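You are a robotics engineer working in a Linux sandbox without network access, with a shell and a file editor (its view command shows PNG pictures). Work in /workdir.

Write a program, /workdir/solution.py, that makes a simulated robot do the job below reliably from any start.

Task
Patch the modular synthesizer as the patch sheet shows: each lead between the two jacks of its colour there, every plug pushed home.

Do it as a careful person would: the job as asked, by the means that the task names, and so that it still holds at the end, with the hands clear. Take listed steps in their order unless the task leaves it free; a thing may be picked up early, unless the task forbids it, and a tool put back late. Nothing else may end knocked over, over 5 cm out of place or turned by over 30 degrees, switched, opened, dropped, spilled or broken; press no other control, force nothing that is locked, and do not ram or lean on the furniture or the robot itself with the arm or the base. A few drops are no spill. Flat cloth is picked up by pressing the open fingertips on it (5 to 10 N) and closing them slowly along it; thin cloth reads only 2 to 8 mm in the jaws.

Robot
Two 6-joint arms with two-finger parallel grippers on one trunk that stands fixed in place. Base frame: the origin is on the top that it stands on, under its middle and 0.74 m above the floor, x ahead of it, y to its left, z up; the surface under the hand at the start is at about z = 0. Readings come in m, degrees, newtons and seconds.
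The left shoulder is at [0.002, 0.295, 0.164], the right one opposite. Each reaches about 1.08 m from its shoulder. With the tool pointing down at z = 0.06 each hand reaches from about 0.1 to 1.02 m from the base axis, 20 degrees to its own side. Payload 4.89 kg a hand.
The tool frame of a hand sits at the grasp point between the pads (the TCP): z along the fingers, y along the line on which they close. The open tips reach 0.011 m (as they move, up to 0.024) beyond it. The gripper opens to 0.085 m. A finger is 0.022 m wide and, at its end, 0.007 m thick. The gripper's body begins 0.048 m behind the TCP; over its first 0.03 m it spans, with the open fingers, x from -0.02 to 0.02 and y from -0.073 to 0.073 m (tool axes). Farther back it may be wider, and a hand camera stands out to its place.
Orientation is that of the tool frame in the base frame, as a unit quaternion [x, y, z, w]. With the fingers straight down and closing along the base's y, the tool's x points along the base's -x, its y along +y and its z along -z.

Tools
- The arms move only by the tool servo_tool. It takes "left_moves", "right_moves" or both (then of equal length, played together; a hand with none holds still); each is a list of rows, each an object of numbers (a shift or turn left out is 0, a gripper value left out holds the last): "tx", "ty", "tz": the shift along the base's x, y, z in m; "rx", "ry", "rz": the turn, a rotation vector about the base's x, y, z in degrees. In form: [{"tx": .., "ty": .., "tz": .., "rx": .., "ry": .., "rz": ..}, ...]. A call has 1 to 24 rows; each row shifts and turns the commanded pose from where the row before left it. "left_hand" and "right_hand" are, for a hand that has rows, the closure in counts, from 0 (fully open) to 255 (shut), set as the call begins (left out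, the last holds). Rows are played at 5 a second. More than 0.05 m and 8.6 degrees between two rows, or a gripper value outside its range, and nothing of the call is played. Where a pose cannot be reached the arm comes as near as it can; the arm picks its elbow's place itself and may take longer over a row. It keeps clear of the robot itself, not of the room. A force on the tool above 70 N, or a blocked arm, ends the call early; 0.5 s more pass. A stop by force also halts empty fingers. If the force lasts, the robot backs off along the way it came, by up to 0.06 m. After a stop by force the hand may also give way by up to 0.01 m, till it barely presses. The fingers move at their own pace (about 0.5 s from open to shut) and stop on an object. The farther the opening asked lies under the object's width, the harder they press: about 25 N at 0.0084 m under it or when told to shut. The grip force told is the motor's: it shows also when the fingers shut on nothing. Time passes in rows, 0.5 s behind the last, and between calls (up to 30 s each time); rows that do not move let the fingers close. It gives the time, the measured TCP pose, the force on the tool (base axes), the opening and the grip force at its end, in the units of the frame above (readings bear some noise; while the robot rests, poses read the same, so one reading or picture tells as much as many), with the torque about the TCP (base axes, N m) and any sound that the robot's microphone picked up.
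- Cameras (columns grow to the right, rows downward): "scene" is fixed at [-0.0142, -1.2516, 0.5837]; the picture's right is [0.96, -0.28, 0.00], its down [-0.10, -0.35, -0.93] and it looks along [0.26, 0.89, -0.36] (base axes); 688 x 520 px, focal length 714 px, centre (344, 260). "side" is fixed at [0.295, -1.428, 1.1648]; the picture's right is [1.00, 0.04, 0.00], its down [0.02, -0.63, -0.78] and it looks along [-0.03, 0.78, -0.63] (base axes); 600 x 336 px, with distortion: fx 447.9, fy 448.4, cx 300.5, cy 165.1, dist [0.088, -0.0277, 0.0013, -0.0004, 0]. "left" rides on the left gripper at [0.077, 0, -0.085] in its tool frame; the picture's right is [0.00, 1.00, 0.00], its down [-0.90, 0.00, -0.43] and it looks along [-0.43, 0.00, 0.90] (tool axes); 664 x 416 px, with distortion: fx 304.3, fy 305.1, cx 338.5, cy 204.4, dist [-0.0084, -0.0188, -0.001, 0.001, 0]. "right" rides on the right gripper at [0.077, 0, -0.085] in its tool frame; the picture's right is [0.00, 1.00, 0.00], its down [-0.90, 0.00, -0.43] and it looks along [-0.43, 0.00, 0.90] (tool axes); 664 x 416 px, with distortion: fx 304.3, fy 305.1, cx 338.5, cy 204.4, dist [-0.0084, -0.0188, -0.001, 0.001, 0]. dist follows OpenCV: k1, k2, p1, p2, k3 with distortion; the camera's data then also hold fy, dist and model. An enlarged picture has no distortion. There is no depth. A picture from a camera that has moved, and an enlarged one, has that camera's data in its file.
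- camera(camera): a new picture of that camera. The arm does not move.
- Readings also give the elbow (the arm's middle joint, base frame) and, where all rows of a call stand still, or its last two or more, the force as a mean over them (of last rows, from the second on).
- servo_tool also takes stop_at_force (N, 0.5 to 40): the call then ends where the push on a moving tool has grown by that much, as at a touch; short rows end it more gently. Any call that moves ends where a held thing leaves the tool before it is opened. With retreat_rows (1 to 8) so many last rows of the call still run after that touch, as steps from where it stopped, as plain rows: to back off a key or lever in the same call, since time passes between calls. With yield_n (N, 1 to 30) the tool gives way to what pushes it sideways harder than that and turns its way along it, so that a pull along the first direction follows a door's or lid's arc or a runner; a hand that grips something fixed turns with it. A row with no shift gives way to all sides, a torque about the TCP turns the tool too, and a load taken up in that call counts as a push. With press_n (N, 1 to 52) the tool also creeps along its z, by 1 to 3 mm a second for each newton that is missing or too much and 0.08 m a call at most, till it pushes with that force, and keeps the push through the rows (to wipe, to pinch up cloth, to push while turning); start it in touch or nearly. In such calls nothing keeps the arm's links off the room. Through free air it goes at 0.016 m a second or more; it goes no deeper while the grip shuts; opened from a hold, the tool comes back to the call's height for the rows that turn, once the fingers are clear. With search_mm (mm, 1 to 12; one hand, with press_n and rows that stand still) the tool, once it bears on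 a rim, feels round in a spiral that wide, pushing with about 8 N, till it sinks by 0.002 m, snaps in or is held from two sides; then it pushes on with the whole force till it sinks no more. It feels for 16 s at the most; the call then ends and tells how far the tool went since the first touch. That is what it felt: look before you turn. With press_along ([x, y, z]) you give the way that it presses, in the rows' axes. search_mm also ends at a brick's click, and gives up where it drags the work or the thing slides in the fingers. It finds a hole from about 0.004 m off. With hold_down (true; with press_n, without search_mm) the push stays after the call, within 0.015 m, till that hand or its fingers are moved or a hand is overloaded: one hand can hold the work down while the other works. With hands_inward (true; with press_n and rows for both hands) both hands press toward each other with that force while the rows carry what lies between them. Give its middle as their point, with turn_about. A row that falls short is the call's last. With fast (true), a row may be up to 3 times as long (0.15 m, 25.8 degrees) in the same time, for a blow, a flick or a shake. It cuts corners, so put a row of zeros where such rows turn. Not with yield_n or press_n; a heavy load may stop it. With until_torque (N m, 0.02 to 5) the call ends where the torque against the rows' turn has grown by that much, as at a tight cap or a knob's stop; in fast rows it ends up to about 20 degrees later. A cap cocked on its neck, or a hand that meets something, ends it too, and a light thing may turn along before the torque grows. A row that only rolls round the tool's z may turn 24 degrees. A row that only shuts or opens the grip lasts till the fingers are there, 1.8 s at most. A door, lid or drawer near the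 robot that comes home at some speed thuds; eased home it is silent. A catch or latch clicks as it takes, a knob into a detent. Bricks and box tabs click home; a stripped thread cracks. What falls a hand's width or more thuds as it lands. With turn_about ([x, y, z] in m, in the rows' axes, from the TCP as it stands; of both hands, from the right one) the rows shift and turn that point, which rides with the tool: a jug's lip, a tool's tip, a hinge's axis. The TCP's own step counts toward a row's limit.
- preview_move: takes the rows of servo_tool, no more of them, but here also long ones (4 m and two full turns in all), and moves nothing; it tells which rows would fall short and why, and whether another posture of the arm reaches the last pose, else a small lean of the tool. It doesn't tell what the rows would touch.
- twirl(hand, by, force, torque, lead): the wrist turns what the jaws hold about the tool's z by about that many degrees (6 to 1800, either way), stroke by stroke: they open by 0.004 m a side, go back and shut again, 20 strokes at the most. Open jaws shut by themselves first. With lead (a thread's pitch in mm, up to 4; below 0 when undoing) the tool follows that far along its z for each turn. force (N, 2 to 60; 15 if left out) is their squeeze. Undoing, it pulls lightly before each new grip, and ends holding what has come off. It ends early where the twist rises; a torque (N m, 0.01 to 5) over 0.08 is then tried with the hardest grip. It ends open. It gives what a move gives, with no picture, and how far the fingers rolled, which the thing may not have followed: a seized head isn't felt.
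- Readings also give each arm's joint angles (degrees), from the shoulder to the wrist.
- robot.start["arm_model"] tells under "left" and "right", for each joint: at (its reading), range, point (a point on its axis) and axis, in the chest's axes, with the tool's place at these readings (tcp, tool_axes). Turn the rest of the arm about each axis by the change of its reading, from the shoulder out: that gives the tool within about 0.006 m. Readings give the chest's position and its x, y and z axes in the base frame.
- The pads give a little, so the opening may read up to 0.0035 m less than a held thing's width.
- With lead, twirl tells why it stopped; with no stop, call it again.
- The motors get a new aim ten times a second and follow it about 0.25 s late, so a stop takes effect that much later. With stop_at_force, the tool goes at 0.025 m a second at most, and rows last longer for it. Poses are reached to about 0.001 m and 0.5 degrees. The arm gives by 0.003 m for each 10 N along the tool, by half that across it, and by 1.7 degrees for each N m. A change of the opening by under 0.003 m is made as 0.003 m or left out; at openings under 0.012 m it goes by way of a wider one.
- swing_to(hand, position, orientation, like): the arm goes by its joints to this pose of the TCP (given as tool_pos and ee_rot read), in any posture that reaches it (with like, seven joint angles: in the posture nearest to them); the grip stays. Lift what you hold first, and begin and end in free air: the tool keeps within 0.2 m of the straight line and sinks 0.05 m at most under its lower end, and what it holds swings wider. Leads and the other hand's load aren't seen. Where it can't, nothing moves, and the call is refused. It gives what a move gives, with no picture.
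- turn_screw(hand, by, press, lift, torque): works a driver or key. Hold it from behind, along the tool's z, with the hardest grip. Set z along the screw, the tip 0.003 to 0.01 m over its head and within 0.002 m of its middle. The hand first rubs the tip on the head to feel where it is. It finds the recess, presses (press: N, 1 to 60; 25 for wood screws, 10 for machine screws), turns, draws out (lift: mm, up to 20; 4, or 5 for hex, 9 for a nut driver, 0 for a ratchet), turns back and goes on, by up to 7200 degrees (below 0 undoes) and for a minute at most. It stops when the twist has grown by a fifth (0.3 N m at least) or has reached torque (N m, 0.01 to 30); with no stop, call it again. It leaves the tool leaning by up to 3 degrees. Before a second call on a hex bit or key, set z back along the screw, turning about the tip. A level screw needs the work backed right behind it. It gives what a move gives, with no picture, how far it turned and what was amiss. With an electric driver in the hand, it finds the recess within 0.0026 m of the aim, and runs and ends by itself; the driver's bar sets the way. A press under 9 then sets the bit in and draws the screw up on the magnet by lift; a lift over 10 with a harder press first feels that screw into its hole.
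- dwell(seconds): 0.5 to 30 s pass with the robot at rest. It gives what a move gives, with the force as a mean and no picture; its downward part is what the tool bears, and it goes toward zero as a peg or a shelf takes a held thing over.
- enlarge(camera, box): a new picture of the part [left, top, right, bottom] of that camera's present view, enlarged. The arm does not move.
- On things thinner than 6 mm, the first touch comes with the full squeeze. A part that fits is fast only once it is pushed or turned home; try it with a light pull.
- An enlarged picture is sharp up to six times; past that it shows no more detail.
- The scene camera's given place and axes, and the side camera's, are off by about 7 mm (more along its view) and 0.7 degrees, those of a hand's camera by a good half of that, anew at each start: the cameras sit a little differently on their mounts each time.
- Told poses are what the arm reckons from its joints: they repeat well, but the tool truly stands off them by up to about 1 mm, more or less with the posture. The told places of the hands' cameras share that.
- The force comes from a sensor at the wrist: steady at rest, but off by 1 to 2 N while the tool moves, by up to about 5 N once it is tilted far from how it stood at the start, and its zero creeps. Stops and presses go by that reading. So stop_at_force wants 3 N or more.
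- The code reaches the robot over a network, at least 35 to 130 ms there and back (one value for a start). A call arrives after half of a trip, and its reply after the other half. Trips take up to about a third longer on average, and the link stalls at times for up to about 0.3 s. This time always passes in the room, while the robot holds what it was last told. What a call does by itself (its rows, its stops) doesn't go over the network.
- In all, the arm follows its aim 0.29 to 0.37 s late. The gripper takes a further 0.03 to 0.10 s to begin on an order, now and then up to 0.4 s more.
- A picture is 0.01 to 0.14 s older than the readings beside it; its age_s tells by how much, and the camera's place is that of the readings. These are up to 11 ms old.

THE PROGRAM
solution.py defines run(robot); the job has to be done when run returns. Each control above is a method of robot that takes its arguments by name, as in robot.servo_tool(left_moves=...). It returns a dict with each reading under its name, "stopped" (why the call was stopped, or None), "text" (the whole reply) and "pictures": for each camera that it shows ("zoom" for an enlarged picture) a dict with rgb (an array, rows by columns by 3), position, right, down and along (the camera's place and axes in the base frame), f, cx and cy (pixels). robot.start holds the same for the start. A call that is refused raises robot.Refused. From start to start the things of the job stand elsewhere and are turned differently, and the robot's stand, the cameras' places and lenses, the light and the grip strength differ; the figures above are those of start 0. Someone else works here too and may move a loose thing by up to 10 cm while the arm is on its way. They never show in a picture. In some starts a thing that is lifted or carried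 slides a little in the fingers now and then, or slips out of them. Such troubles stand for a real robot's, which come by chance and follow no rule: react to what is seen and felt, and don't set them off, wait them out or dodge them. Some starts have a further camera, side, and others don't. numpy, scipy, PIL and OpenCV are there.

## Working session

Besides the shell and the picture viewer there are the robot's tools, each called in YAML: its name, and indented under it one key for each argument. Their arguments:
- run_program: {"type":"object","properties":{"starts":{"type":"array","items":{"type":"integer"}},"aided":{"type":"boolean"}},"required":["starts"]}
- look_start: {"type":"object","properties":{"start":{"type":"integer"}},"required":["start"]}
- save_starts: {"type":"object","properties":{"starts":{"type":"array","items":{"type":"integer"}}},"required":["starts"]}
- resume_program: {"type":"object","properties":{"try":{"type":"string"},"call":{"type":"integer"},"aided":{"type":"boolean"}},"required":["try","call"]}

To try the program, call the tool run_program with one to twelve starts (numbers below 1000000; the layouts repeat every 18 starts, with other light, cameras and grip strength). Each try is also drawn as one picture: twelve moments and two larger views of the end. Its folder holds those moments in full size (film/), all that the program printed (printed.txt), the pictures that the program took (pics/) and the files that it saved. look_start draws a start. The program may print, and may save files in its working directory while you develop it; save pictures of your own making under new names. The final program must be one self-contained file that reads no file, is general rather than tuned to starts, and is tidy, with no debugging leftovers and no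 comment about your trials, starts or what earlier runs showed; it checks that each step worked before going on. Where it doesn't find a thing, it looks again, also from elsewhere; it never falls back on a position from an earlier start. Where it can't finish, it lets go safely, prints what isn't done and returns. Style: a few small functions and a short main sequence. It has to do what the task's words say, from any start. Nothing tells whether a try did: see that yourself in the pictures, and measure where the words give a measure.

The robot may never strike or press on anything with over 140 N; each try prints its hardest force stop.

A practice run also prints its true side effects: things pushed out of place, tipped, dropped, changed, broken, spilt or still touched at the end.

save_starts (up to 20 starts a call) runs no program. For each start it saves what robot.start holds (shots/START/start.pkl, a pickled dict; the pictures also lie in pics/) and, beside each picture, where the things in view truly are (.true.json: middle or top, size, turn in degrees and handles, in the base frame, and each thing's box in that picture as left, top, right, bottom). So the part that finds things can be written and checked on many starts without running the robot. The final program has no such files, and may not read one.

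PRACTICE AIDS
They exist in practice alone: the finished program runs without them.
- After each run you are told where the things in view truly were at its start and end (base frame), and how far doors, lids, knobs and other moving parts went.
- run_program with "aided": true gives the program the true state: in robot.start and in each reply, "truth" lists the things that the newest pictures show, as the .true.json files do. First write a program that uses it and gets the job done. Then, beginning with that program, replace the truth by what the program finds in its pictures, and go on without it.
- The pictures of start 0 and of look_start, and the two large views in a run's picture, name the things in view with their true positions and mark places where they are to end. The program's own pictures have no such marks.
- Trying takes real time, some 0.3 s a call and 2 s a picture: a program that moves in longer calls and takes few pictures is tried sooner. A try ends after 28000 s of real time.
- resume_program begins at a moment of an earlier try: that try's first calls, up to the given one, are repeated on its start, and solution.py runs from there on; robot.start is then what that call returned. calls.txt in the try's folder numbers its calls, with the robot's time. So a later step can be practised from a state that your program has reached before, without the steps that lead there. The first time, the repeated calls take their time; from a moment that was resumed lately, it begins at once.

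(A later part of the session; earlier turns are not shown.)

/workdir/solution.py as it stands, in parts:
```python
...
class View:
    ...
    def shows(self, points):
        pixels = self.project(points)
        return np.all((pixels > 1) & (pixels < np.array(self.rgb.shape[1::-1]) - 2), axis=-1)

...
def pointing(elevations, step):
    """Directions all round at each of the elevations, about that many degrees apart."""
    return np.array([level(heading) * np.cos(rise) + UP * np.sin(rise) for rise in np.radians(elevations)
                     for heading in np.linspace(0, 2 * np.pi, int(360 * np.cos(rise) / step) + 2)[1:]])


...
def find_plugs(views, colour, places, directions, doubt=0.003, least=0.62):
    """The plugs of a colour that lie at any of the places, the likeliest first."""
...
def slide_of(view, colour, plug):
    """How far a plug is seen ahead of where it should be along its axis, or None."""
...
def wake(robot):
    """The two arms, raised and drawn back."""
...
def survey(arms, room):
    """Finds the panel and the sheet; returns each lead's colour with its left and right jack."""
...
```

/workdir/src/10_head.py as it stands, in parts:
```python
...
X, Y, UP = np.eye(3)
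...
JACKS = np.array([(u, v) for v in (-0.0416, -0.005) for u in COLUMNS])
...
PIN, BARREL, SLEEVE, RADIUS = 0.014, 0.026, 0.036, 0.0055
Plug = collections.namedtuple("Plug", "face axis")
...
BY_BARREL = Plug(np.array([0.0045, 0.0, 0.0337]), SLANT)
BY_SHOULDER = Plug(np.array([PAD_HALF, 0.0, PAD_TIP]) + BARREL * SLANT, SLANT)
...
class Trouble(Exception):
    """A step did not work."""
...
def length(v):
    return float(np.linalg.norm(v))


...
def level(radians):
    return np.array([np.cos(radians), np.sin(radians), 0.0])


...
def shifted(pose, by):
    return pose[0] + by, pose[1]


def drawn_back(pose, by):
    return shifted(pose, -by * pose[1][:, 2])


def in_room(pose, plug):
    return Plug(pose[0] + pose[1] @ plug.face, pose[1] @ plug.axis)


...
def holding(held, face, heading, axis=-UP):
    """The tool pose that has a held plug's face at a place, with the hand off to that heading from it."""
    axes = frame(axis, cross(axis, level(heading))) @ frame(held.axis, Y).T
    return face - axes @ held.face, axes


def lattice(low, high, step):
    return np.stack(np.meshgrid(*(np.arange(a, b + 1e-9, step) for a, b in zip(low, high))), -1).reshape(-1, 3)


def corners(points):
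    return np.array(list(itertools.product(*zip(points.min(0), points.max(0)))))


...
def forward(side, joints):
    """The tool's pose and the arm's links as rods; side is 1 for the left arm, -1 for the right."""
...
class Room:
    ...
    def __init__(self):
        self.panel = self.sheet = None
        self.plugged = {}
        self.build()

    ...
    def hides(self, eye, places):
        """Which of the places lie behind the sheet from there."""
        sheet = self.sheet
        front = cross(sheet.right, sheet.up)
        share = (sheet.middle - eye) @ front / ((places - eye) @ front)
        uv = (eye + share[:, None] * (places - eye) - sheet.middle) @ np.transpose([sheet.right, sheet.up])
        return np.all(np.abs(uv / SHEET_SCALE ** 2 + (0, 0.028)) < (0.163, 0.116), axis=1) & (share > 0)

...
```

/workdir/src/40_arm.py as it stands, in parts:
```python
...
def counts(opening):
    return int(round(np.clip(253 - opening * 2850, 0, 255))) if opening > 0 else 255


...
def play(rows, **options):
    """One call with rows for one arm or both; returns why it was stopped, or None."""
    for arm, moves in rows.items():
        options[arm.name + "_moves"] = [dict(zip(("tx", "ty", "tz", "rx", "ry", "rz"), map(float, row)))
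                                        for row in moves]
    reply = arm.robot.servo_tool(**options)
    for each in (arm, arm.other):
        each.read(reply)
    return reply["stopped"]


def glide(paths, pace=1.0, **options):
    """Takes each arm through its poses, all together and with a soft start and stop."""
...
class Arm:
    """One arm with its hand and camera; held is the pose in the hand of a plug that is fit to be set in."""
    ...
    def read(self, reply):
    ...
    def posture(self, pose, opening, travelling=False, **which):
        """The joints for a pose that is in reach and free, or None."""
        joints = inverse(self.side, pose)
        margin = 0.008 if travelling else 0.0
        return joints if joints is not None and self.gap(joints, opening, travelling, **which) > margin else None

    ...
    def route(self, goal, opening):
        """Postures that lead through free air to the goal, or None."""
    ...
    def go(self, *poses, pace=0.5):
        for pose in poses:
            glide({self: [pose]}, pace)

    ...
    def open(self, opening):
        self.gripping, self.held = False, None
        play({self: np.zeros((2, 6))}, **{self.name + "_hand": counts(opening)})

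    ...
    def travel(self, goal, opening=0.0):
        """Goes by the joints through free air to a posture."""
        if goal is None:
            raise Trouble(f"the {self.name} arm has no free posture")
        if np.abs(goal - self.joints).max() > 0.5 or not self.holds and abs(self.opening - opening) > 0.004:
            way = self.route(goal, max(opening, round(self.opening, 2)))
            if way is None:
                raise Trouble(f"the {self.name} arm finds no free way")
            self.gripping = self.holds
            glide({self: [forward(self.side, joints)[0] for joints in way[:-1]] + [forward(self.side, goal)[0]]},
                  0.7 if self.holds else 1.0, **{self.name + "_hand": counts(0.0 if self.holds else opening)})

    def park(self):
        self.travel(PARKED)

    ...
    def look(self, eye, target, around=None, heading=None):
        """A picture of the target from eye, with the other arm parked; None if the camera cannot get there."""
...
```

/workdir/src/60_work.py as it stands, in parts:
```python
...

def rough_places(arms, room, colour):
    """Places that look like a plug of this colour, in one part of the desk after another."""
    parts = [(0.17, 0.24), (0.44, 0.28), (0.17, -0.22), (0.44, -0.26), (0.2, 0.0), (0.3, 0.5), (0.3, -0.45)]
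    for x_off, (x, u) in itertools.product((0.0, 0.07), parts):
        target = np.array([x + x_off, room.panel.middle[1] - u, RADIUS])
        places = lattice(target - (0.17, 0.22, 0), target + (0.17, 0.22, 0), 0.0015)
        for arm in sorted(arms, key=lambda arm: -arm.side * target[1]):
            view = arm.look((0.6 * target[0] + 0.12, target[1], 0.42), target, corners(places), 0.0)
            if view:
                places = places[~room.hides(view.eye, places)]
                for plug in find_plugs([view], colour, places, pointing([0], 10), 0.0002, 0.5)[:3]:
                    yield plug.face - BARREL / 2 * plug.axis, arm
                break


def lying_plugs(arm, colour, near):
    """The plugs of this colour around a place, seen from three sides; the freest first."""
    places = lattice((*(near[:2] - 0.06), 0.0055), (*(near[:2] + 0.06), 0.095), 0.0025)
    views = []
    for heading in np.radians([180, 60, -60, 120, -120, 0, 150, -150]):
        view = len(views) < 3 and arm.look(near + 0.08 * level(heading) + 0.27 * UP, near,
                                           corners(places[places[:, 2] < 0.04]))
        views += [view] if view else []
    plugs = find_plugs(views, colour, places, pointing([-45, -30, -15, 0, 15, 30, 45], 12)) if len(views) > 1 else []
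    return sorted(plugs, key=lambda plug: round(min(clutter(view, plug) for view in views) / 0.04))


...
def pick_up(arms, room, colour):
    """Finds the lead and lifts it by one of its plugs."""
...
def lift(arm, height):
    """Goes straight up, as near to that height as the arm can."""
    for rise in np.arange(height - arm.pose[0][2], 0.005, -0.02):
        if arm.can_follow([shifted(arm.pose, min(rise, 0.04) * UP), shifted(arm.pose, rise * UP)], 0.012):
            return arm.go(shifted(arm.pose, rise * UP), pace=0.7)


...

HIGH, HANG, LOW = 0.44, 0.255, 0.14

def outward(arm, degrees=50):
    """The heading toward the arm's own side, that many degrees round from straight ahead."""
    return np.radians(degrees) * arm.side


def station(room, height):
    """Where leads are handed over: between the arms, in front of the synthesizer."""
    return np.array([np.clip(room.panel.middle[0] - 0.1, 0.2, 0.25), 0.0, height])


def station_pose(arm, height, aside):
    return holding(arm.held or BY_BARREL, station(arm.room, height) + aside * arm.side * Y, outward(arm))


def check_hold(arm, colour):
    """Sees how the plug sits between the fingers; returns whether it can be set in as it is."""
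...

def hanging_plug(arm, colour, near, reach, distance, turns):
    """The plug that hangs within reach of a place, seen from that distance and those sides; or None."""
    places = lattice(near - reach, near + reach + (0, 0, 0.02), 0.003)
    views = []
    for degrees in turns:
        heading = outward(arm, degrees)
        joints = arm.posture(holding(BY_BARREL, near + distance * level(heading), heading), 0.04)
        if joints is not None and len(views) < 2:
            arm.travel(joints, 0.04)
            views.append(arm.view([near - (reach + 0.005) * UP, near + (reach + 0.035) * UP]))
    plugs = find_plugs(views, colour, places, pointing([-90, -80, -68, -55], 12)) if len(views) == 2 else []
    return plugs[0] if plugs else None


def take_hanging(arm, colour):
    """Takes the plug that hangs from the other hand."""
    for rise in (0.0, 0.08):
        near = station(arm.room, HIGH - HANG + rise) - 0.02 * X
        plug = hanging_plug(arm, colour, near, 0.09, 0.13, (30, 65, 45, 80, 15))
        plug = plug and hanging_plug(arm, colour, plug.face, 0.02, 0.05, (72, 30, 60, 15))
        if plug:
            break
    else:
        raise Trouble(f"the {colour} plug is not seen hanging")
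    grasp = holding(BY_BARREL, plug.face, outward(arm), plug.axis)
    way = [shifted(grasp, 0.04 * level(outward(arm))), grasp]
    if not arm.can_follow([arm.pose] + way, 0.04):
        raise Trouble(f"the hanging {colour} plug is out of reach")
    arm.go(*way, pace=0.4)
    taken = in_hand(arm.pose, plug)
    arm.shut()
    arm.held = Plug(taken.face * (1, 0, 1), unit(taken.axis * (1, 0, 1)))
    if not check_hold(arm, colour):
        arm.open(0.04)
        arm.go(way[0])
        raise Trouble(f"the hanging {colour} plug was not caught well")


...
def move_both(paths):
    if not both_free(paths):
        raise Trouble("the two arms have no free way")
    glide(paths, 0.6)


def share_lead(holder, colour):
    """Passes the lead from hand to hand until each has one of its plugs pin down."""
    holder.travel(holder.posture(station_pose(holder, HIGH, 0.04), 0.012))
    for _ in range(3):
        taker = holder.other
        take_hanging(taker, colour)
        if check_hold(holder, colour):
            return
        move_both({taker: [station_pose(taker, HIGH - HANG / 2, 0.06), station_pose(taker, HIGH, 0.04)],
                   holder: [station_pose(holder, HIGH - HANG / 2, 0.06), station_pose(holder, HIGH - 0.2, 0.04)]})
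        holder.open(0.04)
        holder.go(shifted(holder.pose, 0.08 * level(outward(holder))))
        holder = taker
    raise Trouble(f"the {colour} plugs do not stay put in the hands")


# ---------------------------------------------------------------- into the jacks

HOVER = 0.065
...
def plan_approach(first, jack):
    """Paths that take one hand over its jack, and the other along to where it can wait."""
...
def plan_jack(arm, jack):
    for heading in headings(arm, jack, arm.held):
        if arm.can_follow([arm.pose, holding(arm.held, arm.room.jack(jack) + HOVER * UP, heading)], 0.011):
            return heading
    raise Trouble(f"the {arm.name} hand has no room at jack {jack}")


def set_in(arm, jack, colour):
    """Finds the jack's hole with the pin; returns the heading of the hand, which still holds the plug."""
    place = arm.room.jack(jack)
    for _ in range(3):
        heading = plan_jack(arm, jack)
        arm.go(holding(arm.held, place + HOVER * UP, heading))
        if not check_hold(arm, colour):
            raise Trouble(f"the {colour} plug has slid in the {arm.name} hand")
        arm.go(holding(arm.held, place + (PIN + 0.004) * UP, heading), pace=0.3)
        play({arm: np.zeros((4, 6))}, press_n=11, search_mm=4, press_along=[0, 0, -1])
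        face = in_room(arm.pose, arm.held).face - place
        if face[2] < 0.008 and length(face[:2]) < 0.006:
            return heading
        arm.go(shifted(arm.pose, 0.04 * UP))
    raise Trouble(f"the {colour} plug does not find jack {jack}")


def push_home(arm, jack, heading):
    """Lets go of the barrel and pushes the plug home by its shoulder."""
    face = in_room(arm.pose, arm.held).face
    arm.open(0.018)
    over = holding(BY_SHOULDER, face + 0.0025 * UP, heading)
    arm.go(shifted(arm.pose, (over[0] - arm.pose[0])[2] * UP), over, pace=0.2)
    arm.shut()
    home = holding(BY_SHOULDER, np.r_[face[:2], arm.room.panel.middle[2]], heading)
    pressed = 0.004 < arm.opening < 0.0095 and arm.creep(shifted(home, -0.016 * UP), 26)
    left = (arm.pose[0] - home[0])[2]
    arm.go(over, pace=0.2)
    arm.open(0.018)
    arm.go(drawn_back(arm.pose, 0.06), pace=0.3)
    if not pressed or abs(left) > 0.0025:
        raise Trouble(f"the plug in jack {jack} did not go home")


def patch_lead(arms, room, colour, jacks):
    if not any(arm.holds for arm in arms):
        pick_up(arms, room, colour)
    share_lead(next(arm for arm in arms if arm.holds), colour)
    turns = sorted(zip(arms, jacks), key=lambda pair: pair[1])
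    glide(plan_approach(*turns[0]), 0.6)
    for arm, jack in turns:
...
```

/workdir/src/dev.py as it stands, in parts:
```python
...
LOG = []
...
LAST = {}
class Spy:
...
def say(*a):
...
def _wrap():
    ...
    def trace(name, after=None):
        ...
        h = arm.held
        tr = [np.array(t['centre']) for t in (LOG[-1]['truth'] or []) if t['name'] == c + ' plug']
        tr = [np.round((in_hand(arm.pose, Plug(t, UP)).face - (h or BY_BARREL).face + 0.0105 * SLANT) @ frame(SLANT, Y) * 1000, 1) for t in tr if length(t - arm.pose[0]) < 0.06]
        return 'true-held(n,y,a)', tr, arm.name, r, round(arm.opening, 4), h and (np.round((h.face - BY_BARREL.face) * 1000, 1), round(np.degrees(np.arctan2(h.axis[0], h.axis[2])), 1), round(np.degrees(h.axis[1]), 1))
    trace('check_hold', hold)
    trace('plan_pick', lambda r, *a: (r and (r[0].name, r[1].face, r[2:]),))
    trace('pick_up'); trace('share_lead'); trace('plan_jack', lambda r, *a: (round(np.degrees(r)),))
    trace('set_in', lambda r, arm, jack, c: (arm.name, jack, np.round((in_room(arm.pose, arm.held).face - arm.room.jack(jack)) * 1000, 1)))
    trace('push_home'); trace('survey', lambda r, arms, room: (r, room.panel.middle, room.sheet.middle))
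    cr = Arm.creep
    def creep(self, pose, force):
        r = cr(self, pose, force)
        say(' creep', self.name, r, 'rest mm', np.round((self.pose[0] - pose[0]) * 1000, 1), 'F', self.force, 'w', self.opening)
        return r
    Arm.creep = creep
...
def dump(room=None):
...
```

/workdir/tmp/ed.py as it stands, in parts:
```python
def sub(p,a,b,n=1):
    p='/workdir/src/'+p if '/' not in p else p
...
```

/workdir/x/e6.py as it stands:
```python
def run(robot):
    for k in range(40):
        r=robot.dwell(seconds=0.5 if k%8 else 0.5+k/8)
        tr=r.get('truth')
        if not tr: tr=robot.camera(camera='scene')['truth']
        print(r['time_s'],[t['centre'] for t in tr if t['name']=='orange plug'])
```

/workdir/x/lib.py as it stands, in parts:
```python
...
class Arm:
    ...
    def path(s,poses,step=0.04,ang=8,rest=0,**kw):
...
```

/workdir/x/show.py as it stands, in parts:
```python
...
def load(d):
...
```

View /workdir/tmp/a.png

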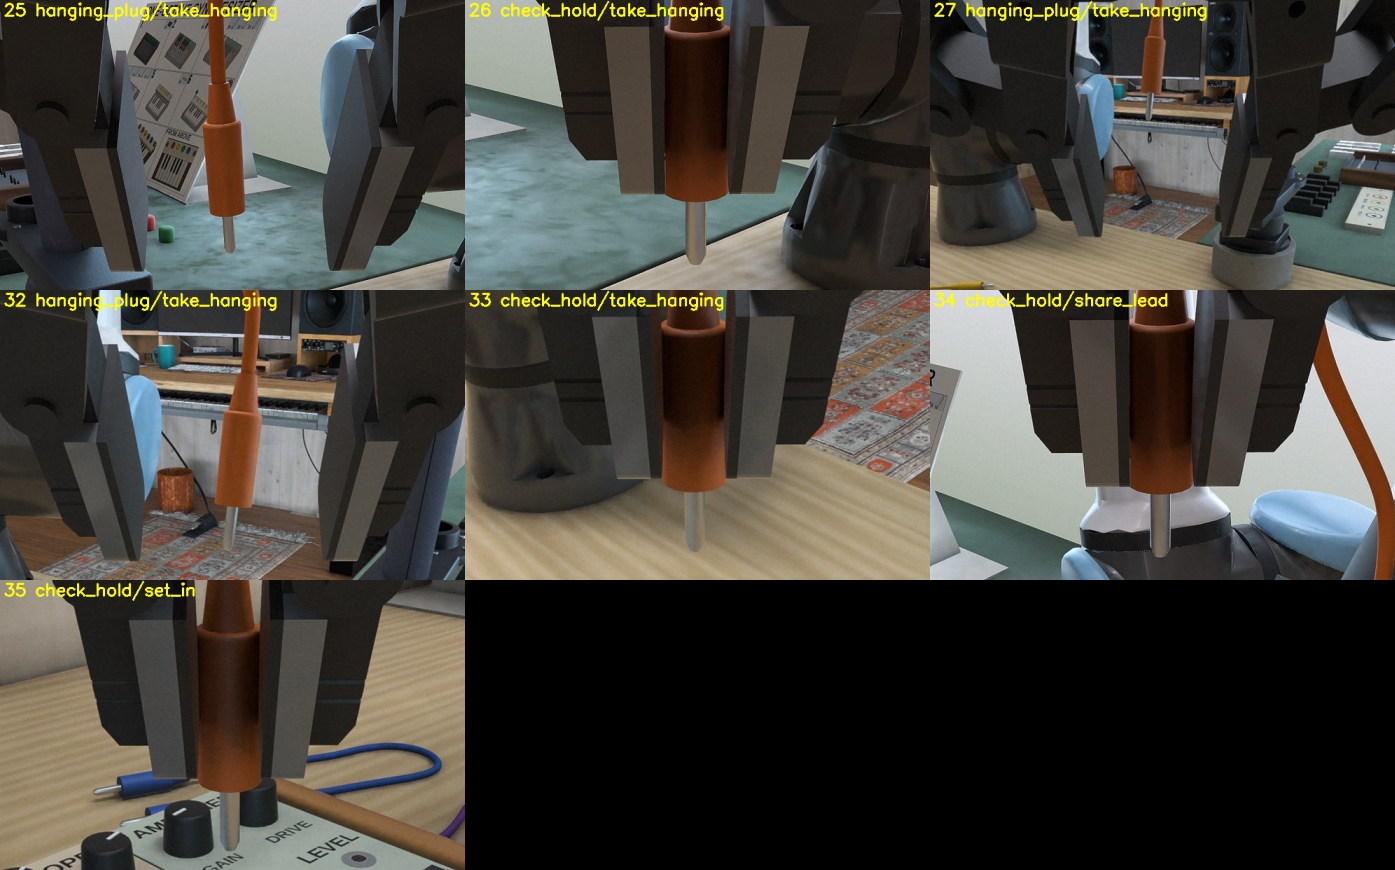

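View /workdir/runs/014_start0/film.png

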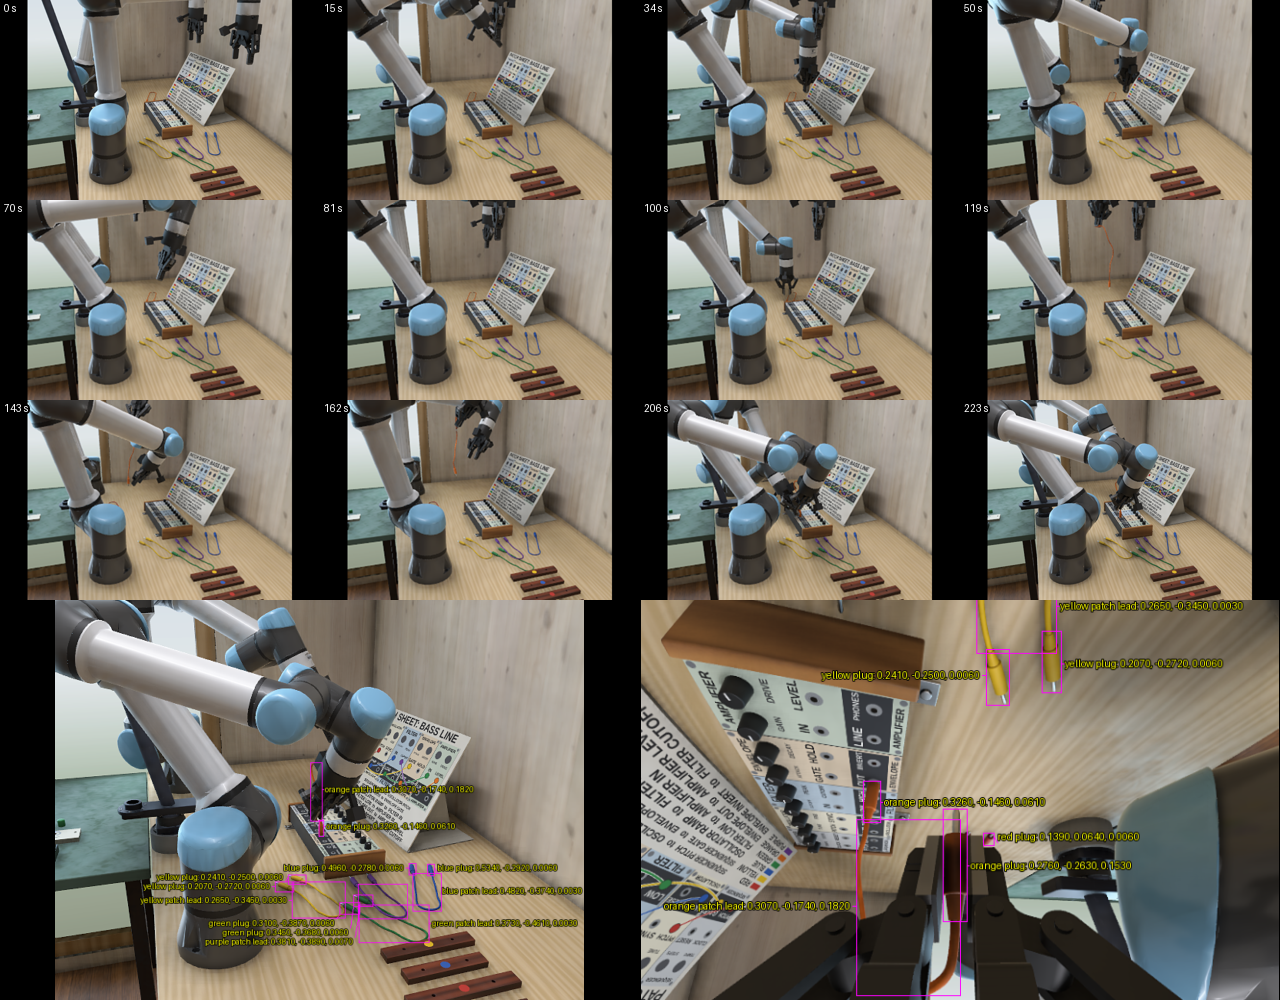

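```bash
cd /workdir && cat > tmp/t6.py <<'E'
import sys; sys.path[:0]=['/workdir/tmp','/workdir/x']
from lib_now import *
from show import load
np.set_printoptions(precision=4,suppress=True,linewidth=200)
D=load('014_start0'); L=D['log']
for i in range(22,36):
    e=L[i]
    print(i,e['tag'],e['cam'],e['t'],e['tool'][0],[(t['name'],t['centre'],t.get('size')) for t in e['truth'] if 'orange' in t['name']])
print(L[33]['truth'][0])
E
python tmp/t6.py; cat runs/014_start0/calls.txt | tail -30 | cut -c1-200
```

```text
22 hanging_plug/take_hanging right 132.4 [ 0.356  -0.0731  0.2153] [('orange patch lead', [0.223, -0.014, 0.356], None), ('orange plug', [0.255, 0.046, 0.451], [0.011, 0.011, 0.05]), ('orange plug', [0.208, -0.008, 0.192], [0.011, 0.011, 0.05])]
23 hanging_plug/take_hanging right 135.1 [ 0.2914 -0.1319  0.2143] [('orange patch lead', [0.223, -0.014, 0.356], None), ('orange plug', [0.255, 0.046, 0.451], [0.011, 0.011, 0.05]), ('orange plug', [0.208, -0.008, 0.192], [0.011, 0.011, 0.05])]
24 hanging_plug/take_hanging right 137.2 [ 0.2306 -0.07    0.21  ] [('orange patch lead', [0.223, -0.014, 0.356], None), ('orange plug', [0.255, 0.046, 0.451], [0.011, 0.011, 0.05]), ('orange plug', [0.208, -0.008, 0.192], [0.011, 0.011, 0.05])]
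25 hanging_plug/take_hanging right 140.1 [ 0.2676 -0.0406  0.2095] [('orange patch lead', [0.223, -0.014, 0.356], None), ('orange plug', [0.255, 0.046, 0.451], [0.011, 0.011, 0.05]), ('orange plug', [0.208, -0.008, 0.192], [0.011, 0.011, 0.05])]
26 check_hold/take_hanging right 146.4 [ 0.2206 -0.0218  0.2085] [('orange patch lead', [0.223, -0.014, 0.356], None), ('orange plug', [0.255, 0.046, 0.451], [0.011, 0.011, 0.05]), ('orange plug', [0.209, -0.007, 0.192], [0.011, 0.011, 0.05])]
27 hanging_plug/take_hanging left 156.1 [0.356  0.0726 0.215 ] [('orange patch lead', [0.252, 0.005, 0.394], None), ('orange plug', [0.246, 0.004, 0.236], [0.011, 0.011, 0.05]), ('orange plug', [0.249, -0.039, 0.452], [0.011, 0.011, 0.05])]
28 hanging_plug/take_hanging left 158.8 [0.2909 0.132  0.2151] [('orange patch lead', [0.251, 0.005, 0.393], None), ('orange plug', [0.245, 0.003, 0.235], [0.011, 0.011, 0.05]), ('orange plug', [0.249, -0.039, 0.452], [0.011, 0.011, 0.05])]
29 hanging_plug/take_hanging left 161.7 [0.3561 0.0728 0.2956] [('orange patch lead', [0.251, 0.005, 0.393], None), ('orange plug', [0.245, 0.003, 0.235], [0.011, 0.011, 0.05]), ('orange plug', [0.249, -0.039, 0.452], [0.011, 0.011, 0.05])]
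30 hanging_plug/take_hanging left 164.3 [0.2921 0.1325 0.2946] [('orange patch lead', [0.251, 0.005, 0.393], None), ('orange plug', [0.245, 0.003, 0.235], [0.011, 0.011, 0.05]), ('orange plug', [0.249, -0.039, 0.452], [0.011, 0.011, 0.05])]
31 hanging_plug/take_hanging left 166.6 [0.2663 0.063  0.2536] [('orange patch lead', [0.251, 0.005, 0.393], None), ('orange plug', [0.245, 0.003, 0.235], [0.011, 0.011, 0.05]), ('orange plug', [0.249, -0.039, 0.452], [0.011, 0.011, 0.05])]
32 hanging_plug/take_hanging left 169.5 [0.303  0.0337 0.2536] [('orange patch lead', [0.251, 0.005, 0.393], None), ('orange plug', [0.245, 0.003, 0.235], [0.011, 0.011, 0.05]), ('orange plug', [0.249, -0.039, 0.452], [0.011, 0.011, 0.05])]
33 check_hold/take_hanging left 176.4 [0.2501 0.0155 0.2551] [('orange patch lead', [0.251, 0.004, 0.392], None), ('orange plug', [0.242, 0.001, 0.234], [0.011, 0.011, 0.05]), ('orange plug', [0.249, -0.039, 0.452], [0.011, 0.011, 0.05])]
34 check_hold/share_lead right 176.4 [ 0.2598 -0.0524  0.4695] [('orange patch lead', [0.251, 0.004, 0.392], None), ('orange plug', [0.242, 0.001, 0.234], [0.011, 0.011, 0.05]), ('orange plug', [0.249, -0.039, 0.452], [0.011, 0.011, 0.05])]
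35 check_hold/set_in left 189.1 [ 0.3151 -0.1331  0.1415] [('orange patch lead', [0.31, -0.188, 0.221], None), ('orange plug', [0.328, -0.147, 0.122], [0.011, 0.011, 0.05]), ('orange plug', [0.276, -0.263, 0.153], [0.011, 0.011, 0.05])]
{'name': 'red patch lead', 'centre': [0.156, 0.16, 0.003], 'corners': [[0.136, 0.218, 0.002], [0.139, 0.087, 0.005], [0.178, 0.089, 0.005], [0.165, 0.222, 0.002]], 'top_z': 0.006}
80 158.9 s enlarge
81 161.7 s servo_tool
82 161.7 s enlarge
83 164.3 s servo_tool
84 164.4 s enlarge
85 166.6 s servo_tool
86 166.7 s enlarge
87 169.5 s servo_tool
88 169.6 s enlarge
89 173.1 s servo_tool
90 174.9 s servo_tool
91 176.4 s servo_tool
92 176.5 s enlarge
93 176.6 s enlarge
94 182.4 s servo_tool
95 187.9 s servo_tool
96 189.1 s servo_tool
97 189.1 s enlarge
98 191.3 s servo_tool
99 206.2 s servo_tool
100 207.4 s servo_tool
101 209.3 s servo_tool
102 210.9 s servo_tool
103 212.2 s servo_tool
104 214.5 s servo_tool
105 215.9 s servo_tool
106 217.6 s servo_tool
107 220.0 s servo_tool
108 221.5 s servo_tool
109 223.4 s servo_tool
```

```bash
cd /workdir && cat tmp/ed.py && python - <<'E'
import sys; sys.path.insert(0,'tmp')
from ed import sub
sub('40_arm.py','''    reply = arm.robot.servo_tool(**options)
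''','''    try:
        reply = arm.robot.servo_tool(**options)
    except arm.robot.Refused as refusal:
        raise Trouble(f"a move was refused ({refusal})")
''')
sub('40_arm.py','''        """Goes by the joints through free air to a posture."""
        if goal is None:
            raise Trouble(f"the {self.name} arm has no free posture")
        if np.abs(goal - self.joints).max() > 0.5 or not self.holds and abs(self.opening - opening) > 0.004:
            way = self.route(goal, max(opening, round(self.opening, 2)))
            if way is None:
                raise Trouble(f"the {self.name} arm finds no free way")
            self.gripping = self.holds
            glide({self: [forward(self.side, joints)[0] for joints in way[:-1]] + [forward(self.side, goal)[0]]},
                  0.7 if self.holds else 1.0, **{self.name + "_hand": counts(0.0 if self.holds else opening)})
''','''        """Goes by the joints through free air to a posture; an empty hand gets that opening there."""
        if goal is None:
            raise Trouble(f"the {self.name} arm has no free posture")
        if np.abs(goal - self.joints).max() > 0.5:
            way = self.route(goal, round(self.opening, 2))
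            if way is None:
                raise Trouble(f"the {self.name} arm finds no free way")
            glide({self: [forward(self.side, joints)[0] for joints in way]}, 0.7 if self.holds else 1.0)
        if not self.holds and abs(self.opening - opening) > 0.004:
            self.open(opening)
''')
sub('10_head.py','''        self.plugged = {}
''','''        self.plugged, self.desk_views = {}, []
''')
s=open('src/60_work.py').read()
a=s.index('def rough_places'); b=s.index('def lying_plugs')
s=s[:a]+'''def desk_views(arms, room):
    """Pictures of one part of the desk after another, each with its arm and the places that it shows."""
    yield from list(room.desk_views)
    room.desk_views.clear()
    parts = [(0.17, 0.24), (0.44, 0.28), (0.17, -0.22), (0.44, -0.26), (0.2, 0.0), (0.3, 0.5), (0.3, -0.45)]
    for x_off, (x, u) in itertools.product((0.0, 0.07), parts):
        target = np.array([x + x_off, room.panel.middle[1] - u, RADIUS])
        places = lattice(target - (0.17, 0.22, 0), target + (0.17, 0.22, 0), 0.0015)
        for arm in sorted(arms, key=lambda arm: -arm.side * target[1]):
            view = arm.look((0.6 * target[0] + 0.12, target[1], 0.42), target, corners(places), 0.0)
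            if view:
                room.desk_views.append((view, arm, places[~room.hides(view.eye, places)]))
                yield room.desk_views[-1]
                break


def rough_places(arms, room, colour):
    """Places that look like a plug of this colour, each with the arm that saw it."""
    for view, arm, places in desk_views(arms, room):
        for plug in find_plugs([view], colour, places, pointing([0], 10), 0.0002, 0.5)[:3]:
            yield plug.face - BARREL / 2 * plug.axis, arm


'''+s[b:]
a=s.index('def hanging_plug'); b=s.index('    grasp = holding(BY_BARREL, plug.face, outward(arm), plug.axis)')
s=s[:a]+'''def hanging_plug(arm, colour, near, reach, distance, turns):
    """The plug that hangs within reach of a place, seen from that distance and those sides; or None."""
    places = lattice(near - reach, near + reach + (0, 0, 0.02), 0.003)
    opening, views = min(0.04 + 2 * reach - 0.04, 0.08), []
    for degrees in turns:
        heading = outward(arm, degrees)
        joints = arm.posture(holding(BY_BARREL, near + distance * level(heading), heading), opening)
        if joints is not None and len(views) < 2:
            arm.travel(joints, opening)
            views.append(arm.view([near - (reach + 0.005) * UP, near + (reach + 0.035) * UP]))
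    plugs = find_plugs(views, colour, places, pointing([-90, -80, -68, -55], 12)) if len(views) == 2 else []
    return plugs[0] if plugs else None


def take_hanging(arm, colour):
    """Takes the plug that hangs from the other hand."""
    for rise in (0.0, 0.07, -0.03):
        near = station(arm.room, HIGH - HANG + rise) - 0.01 * X
        plug = hanging_plug(arm, colour, near, 0.09, 0.13, (30, 65, 45, 80, 15))
        plug = plug and hanging_plug(arm, colour, plug.face, 0.02, 0.05, (72, 30, 60, 15))
        if plug:
            break
    else:
        raise Trouble(f"the {colour} plug is not seen hanging")
'''+s[b:]
s=s.replace('HIGH, HANG, LOW = 0.44, 0.255, 0.14','HIGH, HANG, LOW = 0.44, 0.225, 0.14')
a=s.index('def share_lead'); b=s.index('# ---------------------------------------------------------------- into the jacks')
s=s[:a]+'''def pass_on(giver):
    """Lets the plug in this hand hang from the other hand."""
    keeper = giver.other
    move_both({keeper: [station_pose(keeper, HIGH - HANG / 2, 0.06), station_pose(keeper, HIGH, 0.04)],
               giver: [station_pose(giver, HIGH - HANG / 2, 0.06), station_pose(giver, HIGH - 0.2, 0.04)]})
    giver.open(0.04)
    giver.go(shifted(giver.pose, 0.08 * level(outward(giver))))


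def share_lead(holder, colour):
    """Passes the lead from hand to hand until each has one of its plugs pin down."""
    holder.travel(holder.posture(station_pose(holder, HIGH, 0.04), 0.012))
    for _ in range(3):
        take_hanging(holder.other, colour)
        if check_hold(holder, colour):
            return
        pass_on(holder)
        holder = holder.other
    raise Trouble(f"the {colour} plugs do not stay put in the hands")


'''+s[b:]
a=s.index('def set_in')
s=s[:a]+'''def set_in(arm, jack, colour):
    """Finds the jack's hole with the pin; returns the heading of the hand, which still holds the plug."""
    place = arm.room.jack(jack)
    for off in (0.0, 0.005, -0.005):
        heading = plan_jack(arm, jack)
        arm.go(holding(arm.held, place + HOVER * UP, heading))
        if not check_hold(arm, colour):
            raise Trouble(f"the {colour} plug has slid in the {arm.name} hand")
        arm.go(holding(arm.held, place + off * level(heading) + (PIN + 0.004) * UP, heading), pace=0.3)
        play({arm: np.zeros((4, 6))}, press_n=11, search_mm=4, press_along=[0, 0, -1])
        face = in_room(arm.pose, arm.held).face - place
        if face[2] < 0.0085 and length(face[:2]) < 0.011:
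            return heading
        arm.go(shifted(arm.pose, 0.04 * UP))
    raise Trouble(f"the {colour} plug does not find jack {jack}")


def rise_in(view, room, jack):
    """How far the plug in a jack is seen to stand above the panel, or None if it is not seen."""
    colour, plug = room.plugged[jack], Plug(room.jack(jack), -UP)
    slide = slide_of(view, colour, plug)
    return None if slide is None else -slide


def push_home(arm, jack, heading):
    """Pushes the plug that stands between the fingers home by its shoulder, and leaves it."""
    place = arm.room.jack(jack)
    home = holding(BY_SHOULDER, place, heading)
    arm.open(0.018)
    for rise in (0.0075, 0.0105):
        over = shifted(home, rise * UP)
        arm.go(shifted(arm.pose, (over[0] - arm.pose[0])[2] * UP), over, pace=0.2)
        arm.shut()
        pressed = 0.004 < arm.opening < 0.0095 and arm.creep(shifted(home, -0.016 * UP), 26)
        done = pressed and abs(arm.pose[0][2] - home[0][2]) < 0.0025
        arm.open(0.018)
        if done:
            break
    arm.go(drawn_back(arm.pose, 0.06), pace=0.3)
    rise_in(arm.view([place - 0.02 * UP, place + 0.05 * UP]), arm.room, jack)
    lift(arm, 0.25)
    arm.park()
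    if not done:
        raise Trouble(f"the plug in jack {jack} did not go home")


def patch_lead(arms, room, colour, jacks):
    if not any(arm.holds for arm in arms):
        pick_up(arms, room, colour)
    share_lead(next(arm for arm in arms if arm.holds), colour)
    turns = sorted(zip(arms, jacks), key=lambda pair: pair[1])
    glide(plan_approach(*turns[0]), 0.6)
    for arm, jack in turns:
        heading = set_in(arm, jack, colour)
        room.plugged[jack] = colour
        push_home(arm, jack, heading)
'''
open('src/60_work.py','w').write(s)
sub('60_work.py','min(0.04 + 2 * reach - 0.04, 0.08)','min(2 * reach, 0.08)')
sub('dev.py','''    trace('push_home');''','''    trace('rise_in', lambda r, v, room, jack: (jack, r and round(r * 1000, 1), [t['centre'] for t in (LAST['truth'] or []) if t['name'] == room.plugged[jack] + ' plug']))
    sh = Arm.shut
    def shut(self):
        if inspect.stack(0)[1].function == 'take_hanging':
            p = in_room(self.pose, BY_BARREL)
            self.view([p.face + 0.018 * p.axis, p.face - 0.03 * p.axis]); LOG[-1]['tag'] = 'preclose'
        sh(self)
    Arm.shut = shut
    trace('push_home');''')
open('x/e6.py','w').write('''def run(robot):
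    t=time.process_time()
    arms,room=wake(Spy(robot))
    try:
        patch=survey(arms,room)
        for colour in sorted(patch,key=lambda c:-JACKS[patch[c][0],0]):
            patch_lead(arms,room,colour,patch[colour])
    except Trouble as e:
        say('TROUBLE',e)
    finally:
        dump(room); print('cpu',time.process_time()-t)
''')
E
./mk.sh src/dev.py x/e6.py && python -m pyflakes solution.py 2>/dev/null | head
```

```text
def sub(p,a,b,n=1):
    p='/workdir/src/'+p if '/' not in p else p
    s=open(p).read(); assert s.count(a)>=1,(p,a); open(p,'w').write(s.replace(a,b) if n==0 else s.replace(a,b,n))
```

run_program:
  starts: [0,2]
  aided: true

```text
start 0: the program ran to its end; ended at 250 s after 122 calls; force stops 0; side effects: mod orange b is still touched; picture: runs/015_start0/film.png
truly, at the start (base frame, m): red patch lead middle [0.156, 0.16, 0.003]; yellow patch lead middle [0.265, -0.345, 0.003]; yellow plug middle [0.207, -0.272, 0.006], turned -169.0 degrees; yellow plug middle [0.241, -0.25, 0.006], turned 42.0 degrees; blue patch lead middle [0.482, -0.374, 0.003]; blue plug middle [0.496, -0.278, 0.006], turned 60.0 degrees; blue plug middle [0.534, -0.292, 0.006], turned 131.0 degrees; green patch lead middle [0.373, -0.461, 0.003]; green plug middle [0.31, -0.387, 0.006], turned 169.0 degrees; green plug middle [0.345, -0.368, 0.006], turned -172.0 degrees; orange patch lead middle [0.398, 0.259, 0.003]; orange plug middle [0.382, 0.164, 0.006], turned -1.0 degrees; purple patch lead middle [0.381, -0.389, 0.007]; purple plug middle [0.353, -0.296, 0.006], turned 175.0 degrees; purple plug middle [0.393, -0.295, 0.006], turned 23.0 degrees; patch sheet middle [0.594, 0.02, 0.133], turned -84.0 degrees
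truly, at the end (base frame, m): red patch lead middle [0.156, 0.16, 0.003]; red plug middle [0.139, 0.064, 0.006], turned 143.0 degrees; red plug middle [0.179, 0.066, 0.006], turned 149.0 degrees; yellow patch lead middle [0.265, -0.345, 0.003]; yellow plug middle [0.207, -0.272, 0.006], turned -169.0 degrees; yellow plug middle [0.241, -0.25, 0.006], turned 42.0 degrees; blue patch lead middle [0.482, -0.374, 0.003]; blue plug middle [0.496, -0.278, 0.006], turned 60.0 degrees; blue plug middle [0.534, -0.292, 0.006], turned 131.0 degrees; green patch lead middle [0.373, -0.461, 0.003]; green plug middle [0.31, -0.387, 0.006], turned 169.0 degrees; green plug middle [0.345, -0.368, 0.006], turned -172.0 degrees; orange patch lead middle [0.374, -0.165, 0.162]; orange plug middle [0.326, -0.146, 0.059], turned -150.0 degrees; orange plug middle [0.363, -0.233, 0.129], turned 172.0 degrees; purple patch lead middle [0.381, -0.389, 0.007]
orange ['1.00 [ 0.2114 -0.0074  0.1804] [-0.03  0.11 -0.99] err [-1.7 -0.5  2.2]']
[73 t144.9 p26]  find hanging_plug orange ['1.00 [ 0.2114 -0.0078  0.1804] [-0.01  0.09 -1.  ] err [-1.5 -0.2  2.1]']
[78 t151.3 p28] check_hold true-held(n,y,a) [array([-0.2,  0.3, -2. ])] right True 0.0109 (array([-0.8, -0. , -0.5]), np.float64(35.1), np.float64(0.0))
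[78 t151.3 p28] check_hold true-held(n,y,a) [array([ 8.2, -0.1, -0.6])] left False 0.0109 None
[86 t165.1 p30]  find hanging_plug orange ['0.88 [ 0.2443 -0.0059  0.2224] [ 0.22 -0.03 -0.98] err [1.  0.6 2.4]']
[91 t171.6 p32]  find hanging_plug orange ['0.98 [ 0.2443 -0.0062  0.2227] [ 0.2  -0.05 -0.98] err [0.9 0.6 2. ]']
[96 t178.4 p34] check_hold true-held(n,y,a) [array([ 1.2, -0.6, -0.6])] left True 0.0109 (array([-0.6,  0. , -0.4]), np.float64(35.2), np.float64(-0.0))
[97 t178.4 p35] check_hold true-held(n,y,a) [array([-1.2,  0.6, -2.2])] right True 0.0109 (array([-1.1, -0. , -0.8]), np.float64(35.1), np.float64(0.0))
[97 t178.4 p35] share_lead
[99 t190.0 p35] plan_jack 135
[101 t191.1 p36] check_hold true-held(n,y,a) [array([ 1.2, -0. , -1.6])] left True 0.0109 (array([0.1, 0. , 0.6]), np.float64(35.2), np.float64(-0.0))
[103 t200.7 p36]   call servo_tool ['press_n', 'search_mm', 'press_along'] stopped in row 4 (left hand): it sank and bears again, or is held from two sides; the commanded pose is now th ['the left tool went since the first touch: [0.0017, -0.0027, -0.0094]']
[103 t200.7 p36] set_in left 6 [ 1.8 -3.2  3.6]
[108 t209.1 p36]   call servo_tool ['stop_at_force'] stopped in row 8 (left hand): the force on the tool changed by as much as was asked; the commanded pose now li ['heard: snap']
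[108 t209.1 p36]  creep left True rest mm [-0.7  0.1 16.7] F [-0.4  1.6 -0.6] w 0.0073
[111 t212.8 p37] rise_in 6 0.9 [[0.326, -0.146, 0.059], [0.275, -0.262, 0.153]]
[115 t223.0 p37] push_home
[115 t223.0 p37] plan_jack -105
[117 t226.8 p38] check_hold true-held(n,y,a) [array([-0.9,  0.1, -1.3])] right True 0.0109 (array([-1.1, -0. , -0.9]), np.float64(35.1), np.float64(0.0))
[119 t246.8 p38]   call servo_tool ['press_n', 'search_mm', 'press_along']  ['the right tool went since the first touch: [-0.0039, -0.0013, -0.0035]']
[120 t248.3 p38] plan_jack -105
[122 t249.7 p39] check_hold true-held(n,y,a) [array([-1.8,  0.2, -6.5])] right False 0.0109 None
[122 t249.7 p39] set_in TROUBLE the orange plug has slid in the right hand
[122 t249.7 p39] TROUBLE the orange plug has slid in the right hand
cpu 11.205261018

start 2: the program ran to its end; ended at 163 s after 91 calls; force stops 0; side effects: mod orange a is still touched; picture: runs/015_start2/film.png
truly, at the start (base frame, m): red patch lead middle [0.198, 0.231, 0.003]; red plug middle [0.153, 0.145, 0.006], turned 125.0 degrees; red plug middle [0.191, 0.134, 0.006], turned 131.0 degrees; yellow patch lead middle [0.089, -0.194, 0.003]; yellow plug middle [0.055, -0.104, 0.006], turned 153.0 degrees; yellow plug middle [0.094, -0.098, 0.006], turned 27.0 degrees; blue patch lead middle [0.523, -0.281, 0.003]; blue plug middle [0.483, -0.192, 0.006], turned 93.0 degrees; blue plug middle [0.522, -0.183, 0.006], turned 163.0 degrees; green patch lead middle [0.202, -0.218, 0.003]; green plug middle [0.156, -0.133, 0.006], turned 53.0 degrees; green plug middle [0.195, -0.122, 0.006], turned 159.0 degrees; orange patch lead middle [0.338, 0.361, 0.003]; orange plug middle [0.342, 0.264, 0.006],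 turned 146.0 degrees; orange plug middle [0.381, 0.273, 0.006], turned 35.0 degrees; purple patch lead middle [0.403, -0.281, 0.003]
truly, at the end (base frame, m): red patch lead middle [0.198, 0.231, 0.003]; red plug middle [0.153, 0.145, 0.006], turned 125.0 degrees; red plug middle [0.191, 0.134, 0.006], turned 131.0 degrees; yellow patch lead middle [0.089, -0.194, 0.003]; yellow plug middle [0.055, -0.104, 0.006], turned 153.0 degrees; yellow plug middle [0.094, -0.098, 0.006], turned 27.0 degrees; blue patch lead middle [0.523, -0.281, 0.003]; blue plug middle [0.483, -0.192, 0.006], turned 93.0 degrees; blue plug middle [0.522, -0.183, 0.006], turned 163.0 degrees; green patch lead middle [0.202, -0.218, 0.003]; green plug middle [0.156, -0.133, 0.006], turned 53.0 degrees; green plug middle [0.195, -0.122, 0.006], turned 159.0 degrees; orange patch lead middle [0.24, -0.027, 0.354]; orange plug middle [0.218, -0.039, 0.452], turned 62.0 degrees; orange plug middle [0.243, -0.025, 0.192], turned -41.0 degrees; purple patch lead middle [0.403, -0.281, 0.003]
[35 t63.8 p14] survey {'red': [np.int64(0), np.int64(12)], 'yellow': [np.int64(1), np.int64(16)], 'orange': [np.int64(6), np.int64(19)], 'purple': [np.int64(15), np.int64(7)], 'blue': [np.int64(2), np.int64(14)], 'green': [np.int64(4), np.int64(18)]} [0.3179 0.05   0.0488] [0.5391 0.0955 0.1635]
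[37 t69.3 p15]  find rough_places orange []
[39 t71.9 p16]  find rough_places orange []
[42 t77.0 p17]  find rough_places orange []
[44 t79.7 p18]  find rough_places orange ['1.00 [0.3829 0.2629 0.0055] [ 0.24 -0.97  0.01] err [ 0.7 -0.   0.6]', '1.00 [0.3445 0.2528 0.0055] [ 0.26 -0.97  0.05] err [0.2 1.1 1.1]']
[50 t87.4 p21]  find lying_plugs orange ['0.98 [0.3834 0.2632 0.0086] [ 0.25 -0.93  0.27] err [0.2 0.  0.3]', '0.96 [0.3456 0.2538 0.0091] [ 0.3  -0.91  0.3 ] err [-0.5  0.7  0. ]']
[50 t87.4 p21] plan_pick ('left', array([0.3834, 0.2632, 0.0086]), (15, 1, 0.024))
[54 t96.8 p22]  find pick_up orange ['1.00 [0.3814 0.2661 0.0094] [ 0.24 -0.95  0.18] err [ 2.1 -3.1 -1.5]']
[56 t99.9 p22]  creep left False rest mm [-0.3  0.6  0. ] F [ 0.5 -0.3  0.6] w 0.0229
[58 t106.3 p22] pick_up
[65 t124.4 p24]  find hanging_plug orange ['0.99 [0.2471 0.0873 0.125 ] [-0.08 -0.04 -1.  ] err [1.  2.3 1.5]']
[70 t131.3 p26]  find hanging_plug orange ['1.00 [0.2474 0.0888 0.1247] [-0.11  0.01 -0.99] err [0.4 1.3 1.8]']
[75 t137.8 p28] check_hold true-held(n,y,a) [array([-0.8, -0. , -1.1])] right True 0.0107 (array([ 0.1, -0. , -0.9]), np.float64(34.8), np.float64(0.0))
[75 t137.8 p28] check_hold true-held(n,y,a) [array([10.4,  0.1, -0.7])] left False 0.0107 None
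[83 t152.0 p30]  find hanging_plug orange []
[87 t157.4 p32]  find hanging_plug orange []
[91 t162.9 p34]  find hanging_plug orange []
[91 t162.9 p34] share_lead TROUBLE the orange plug is not seen hanging
[91 t162.9 p34] TROUBLE the orange plug is not seen hanging
cpu 10.348128585000001
```

```bash
cd /workdir && python x/show.py 015_start2 3 0.7 "[26,27,28,29,30,31,32,33]" && cp tmp/a.png tmp/b.png && python x/show.py 015_start0 3 0.7 "[26,27,32,33,34,35,36,37,38]"
```

```text
34
39
```

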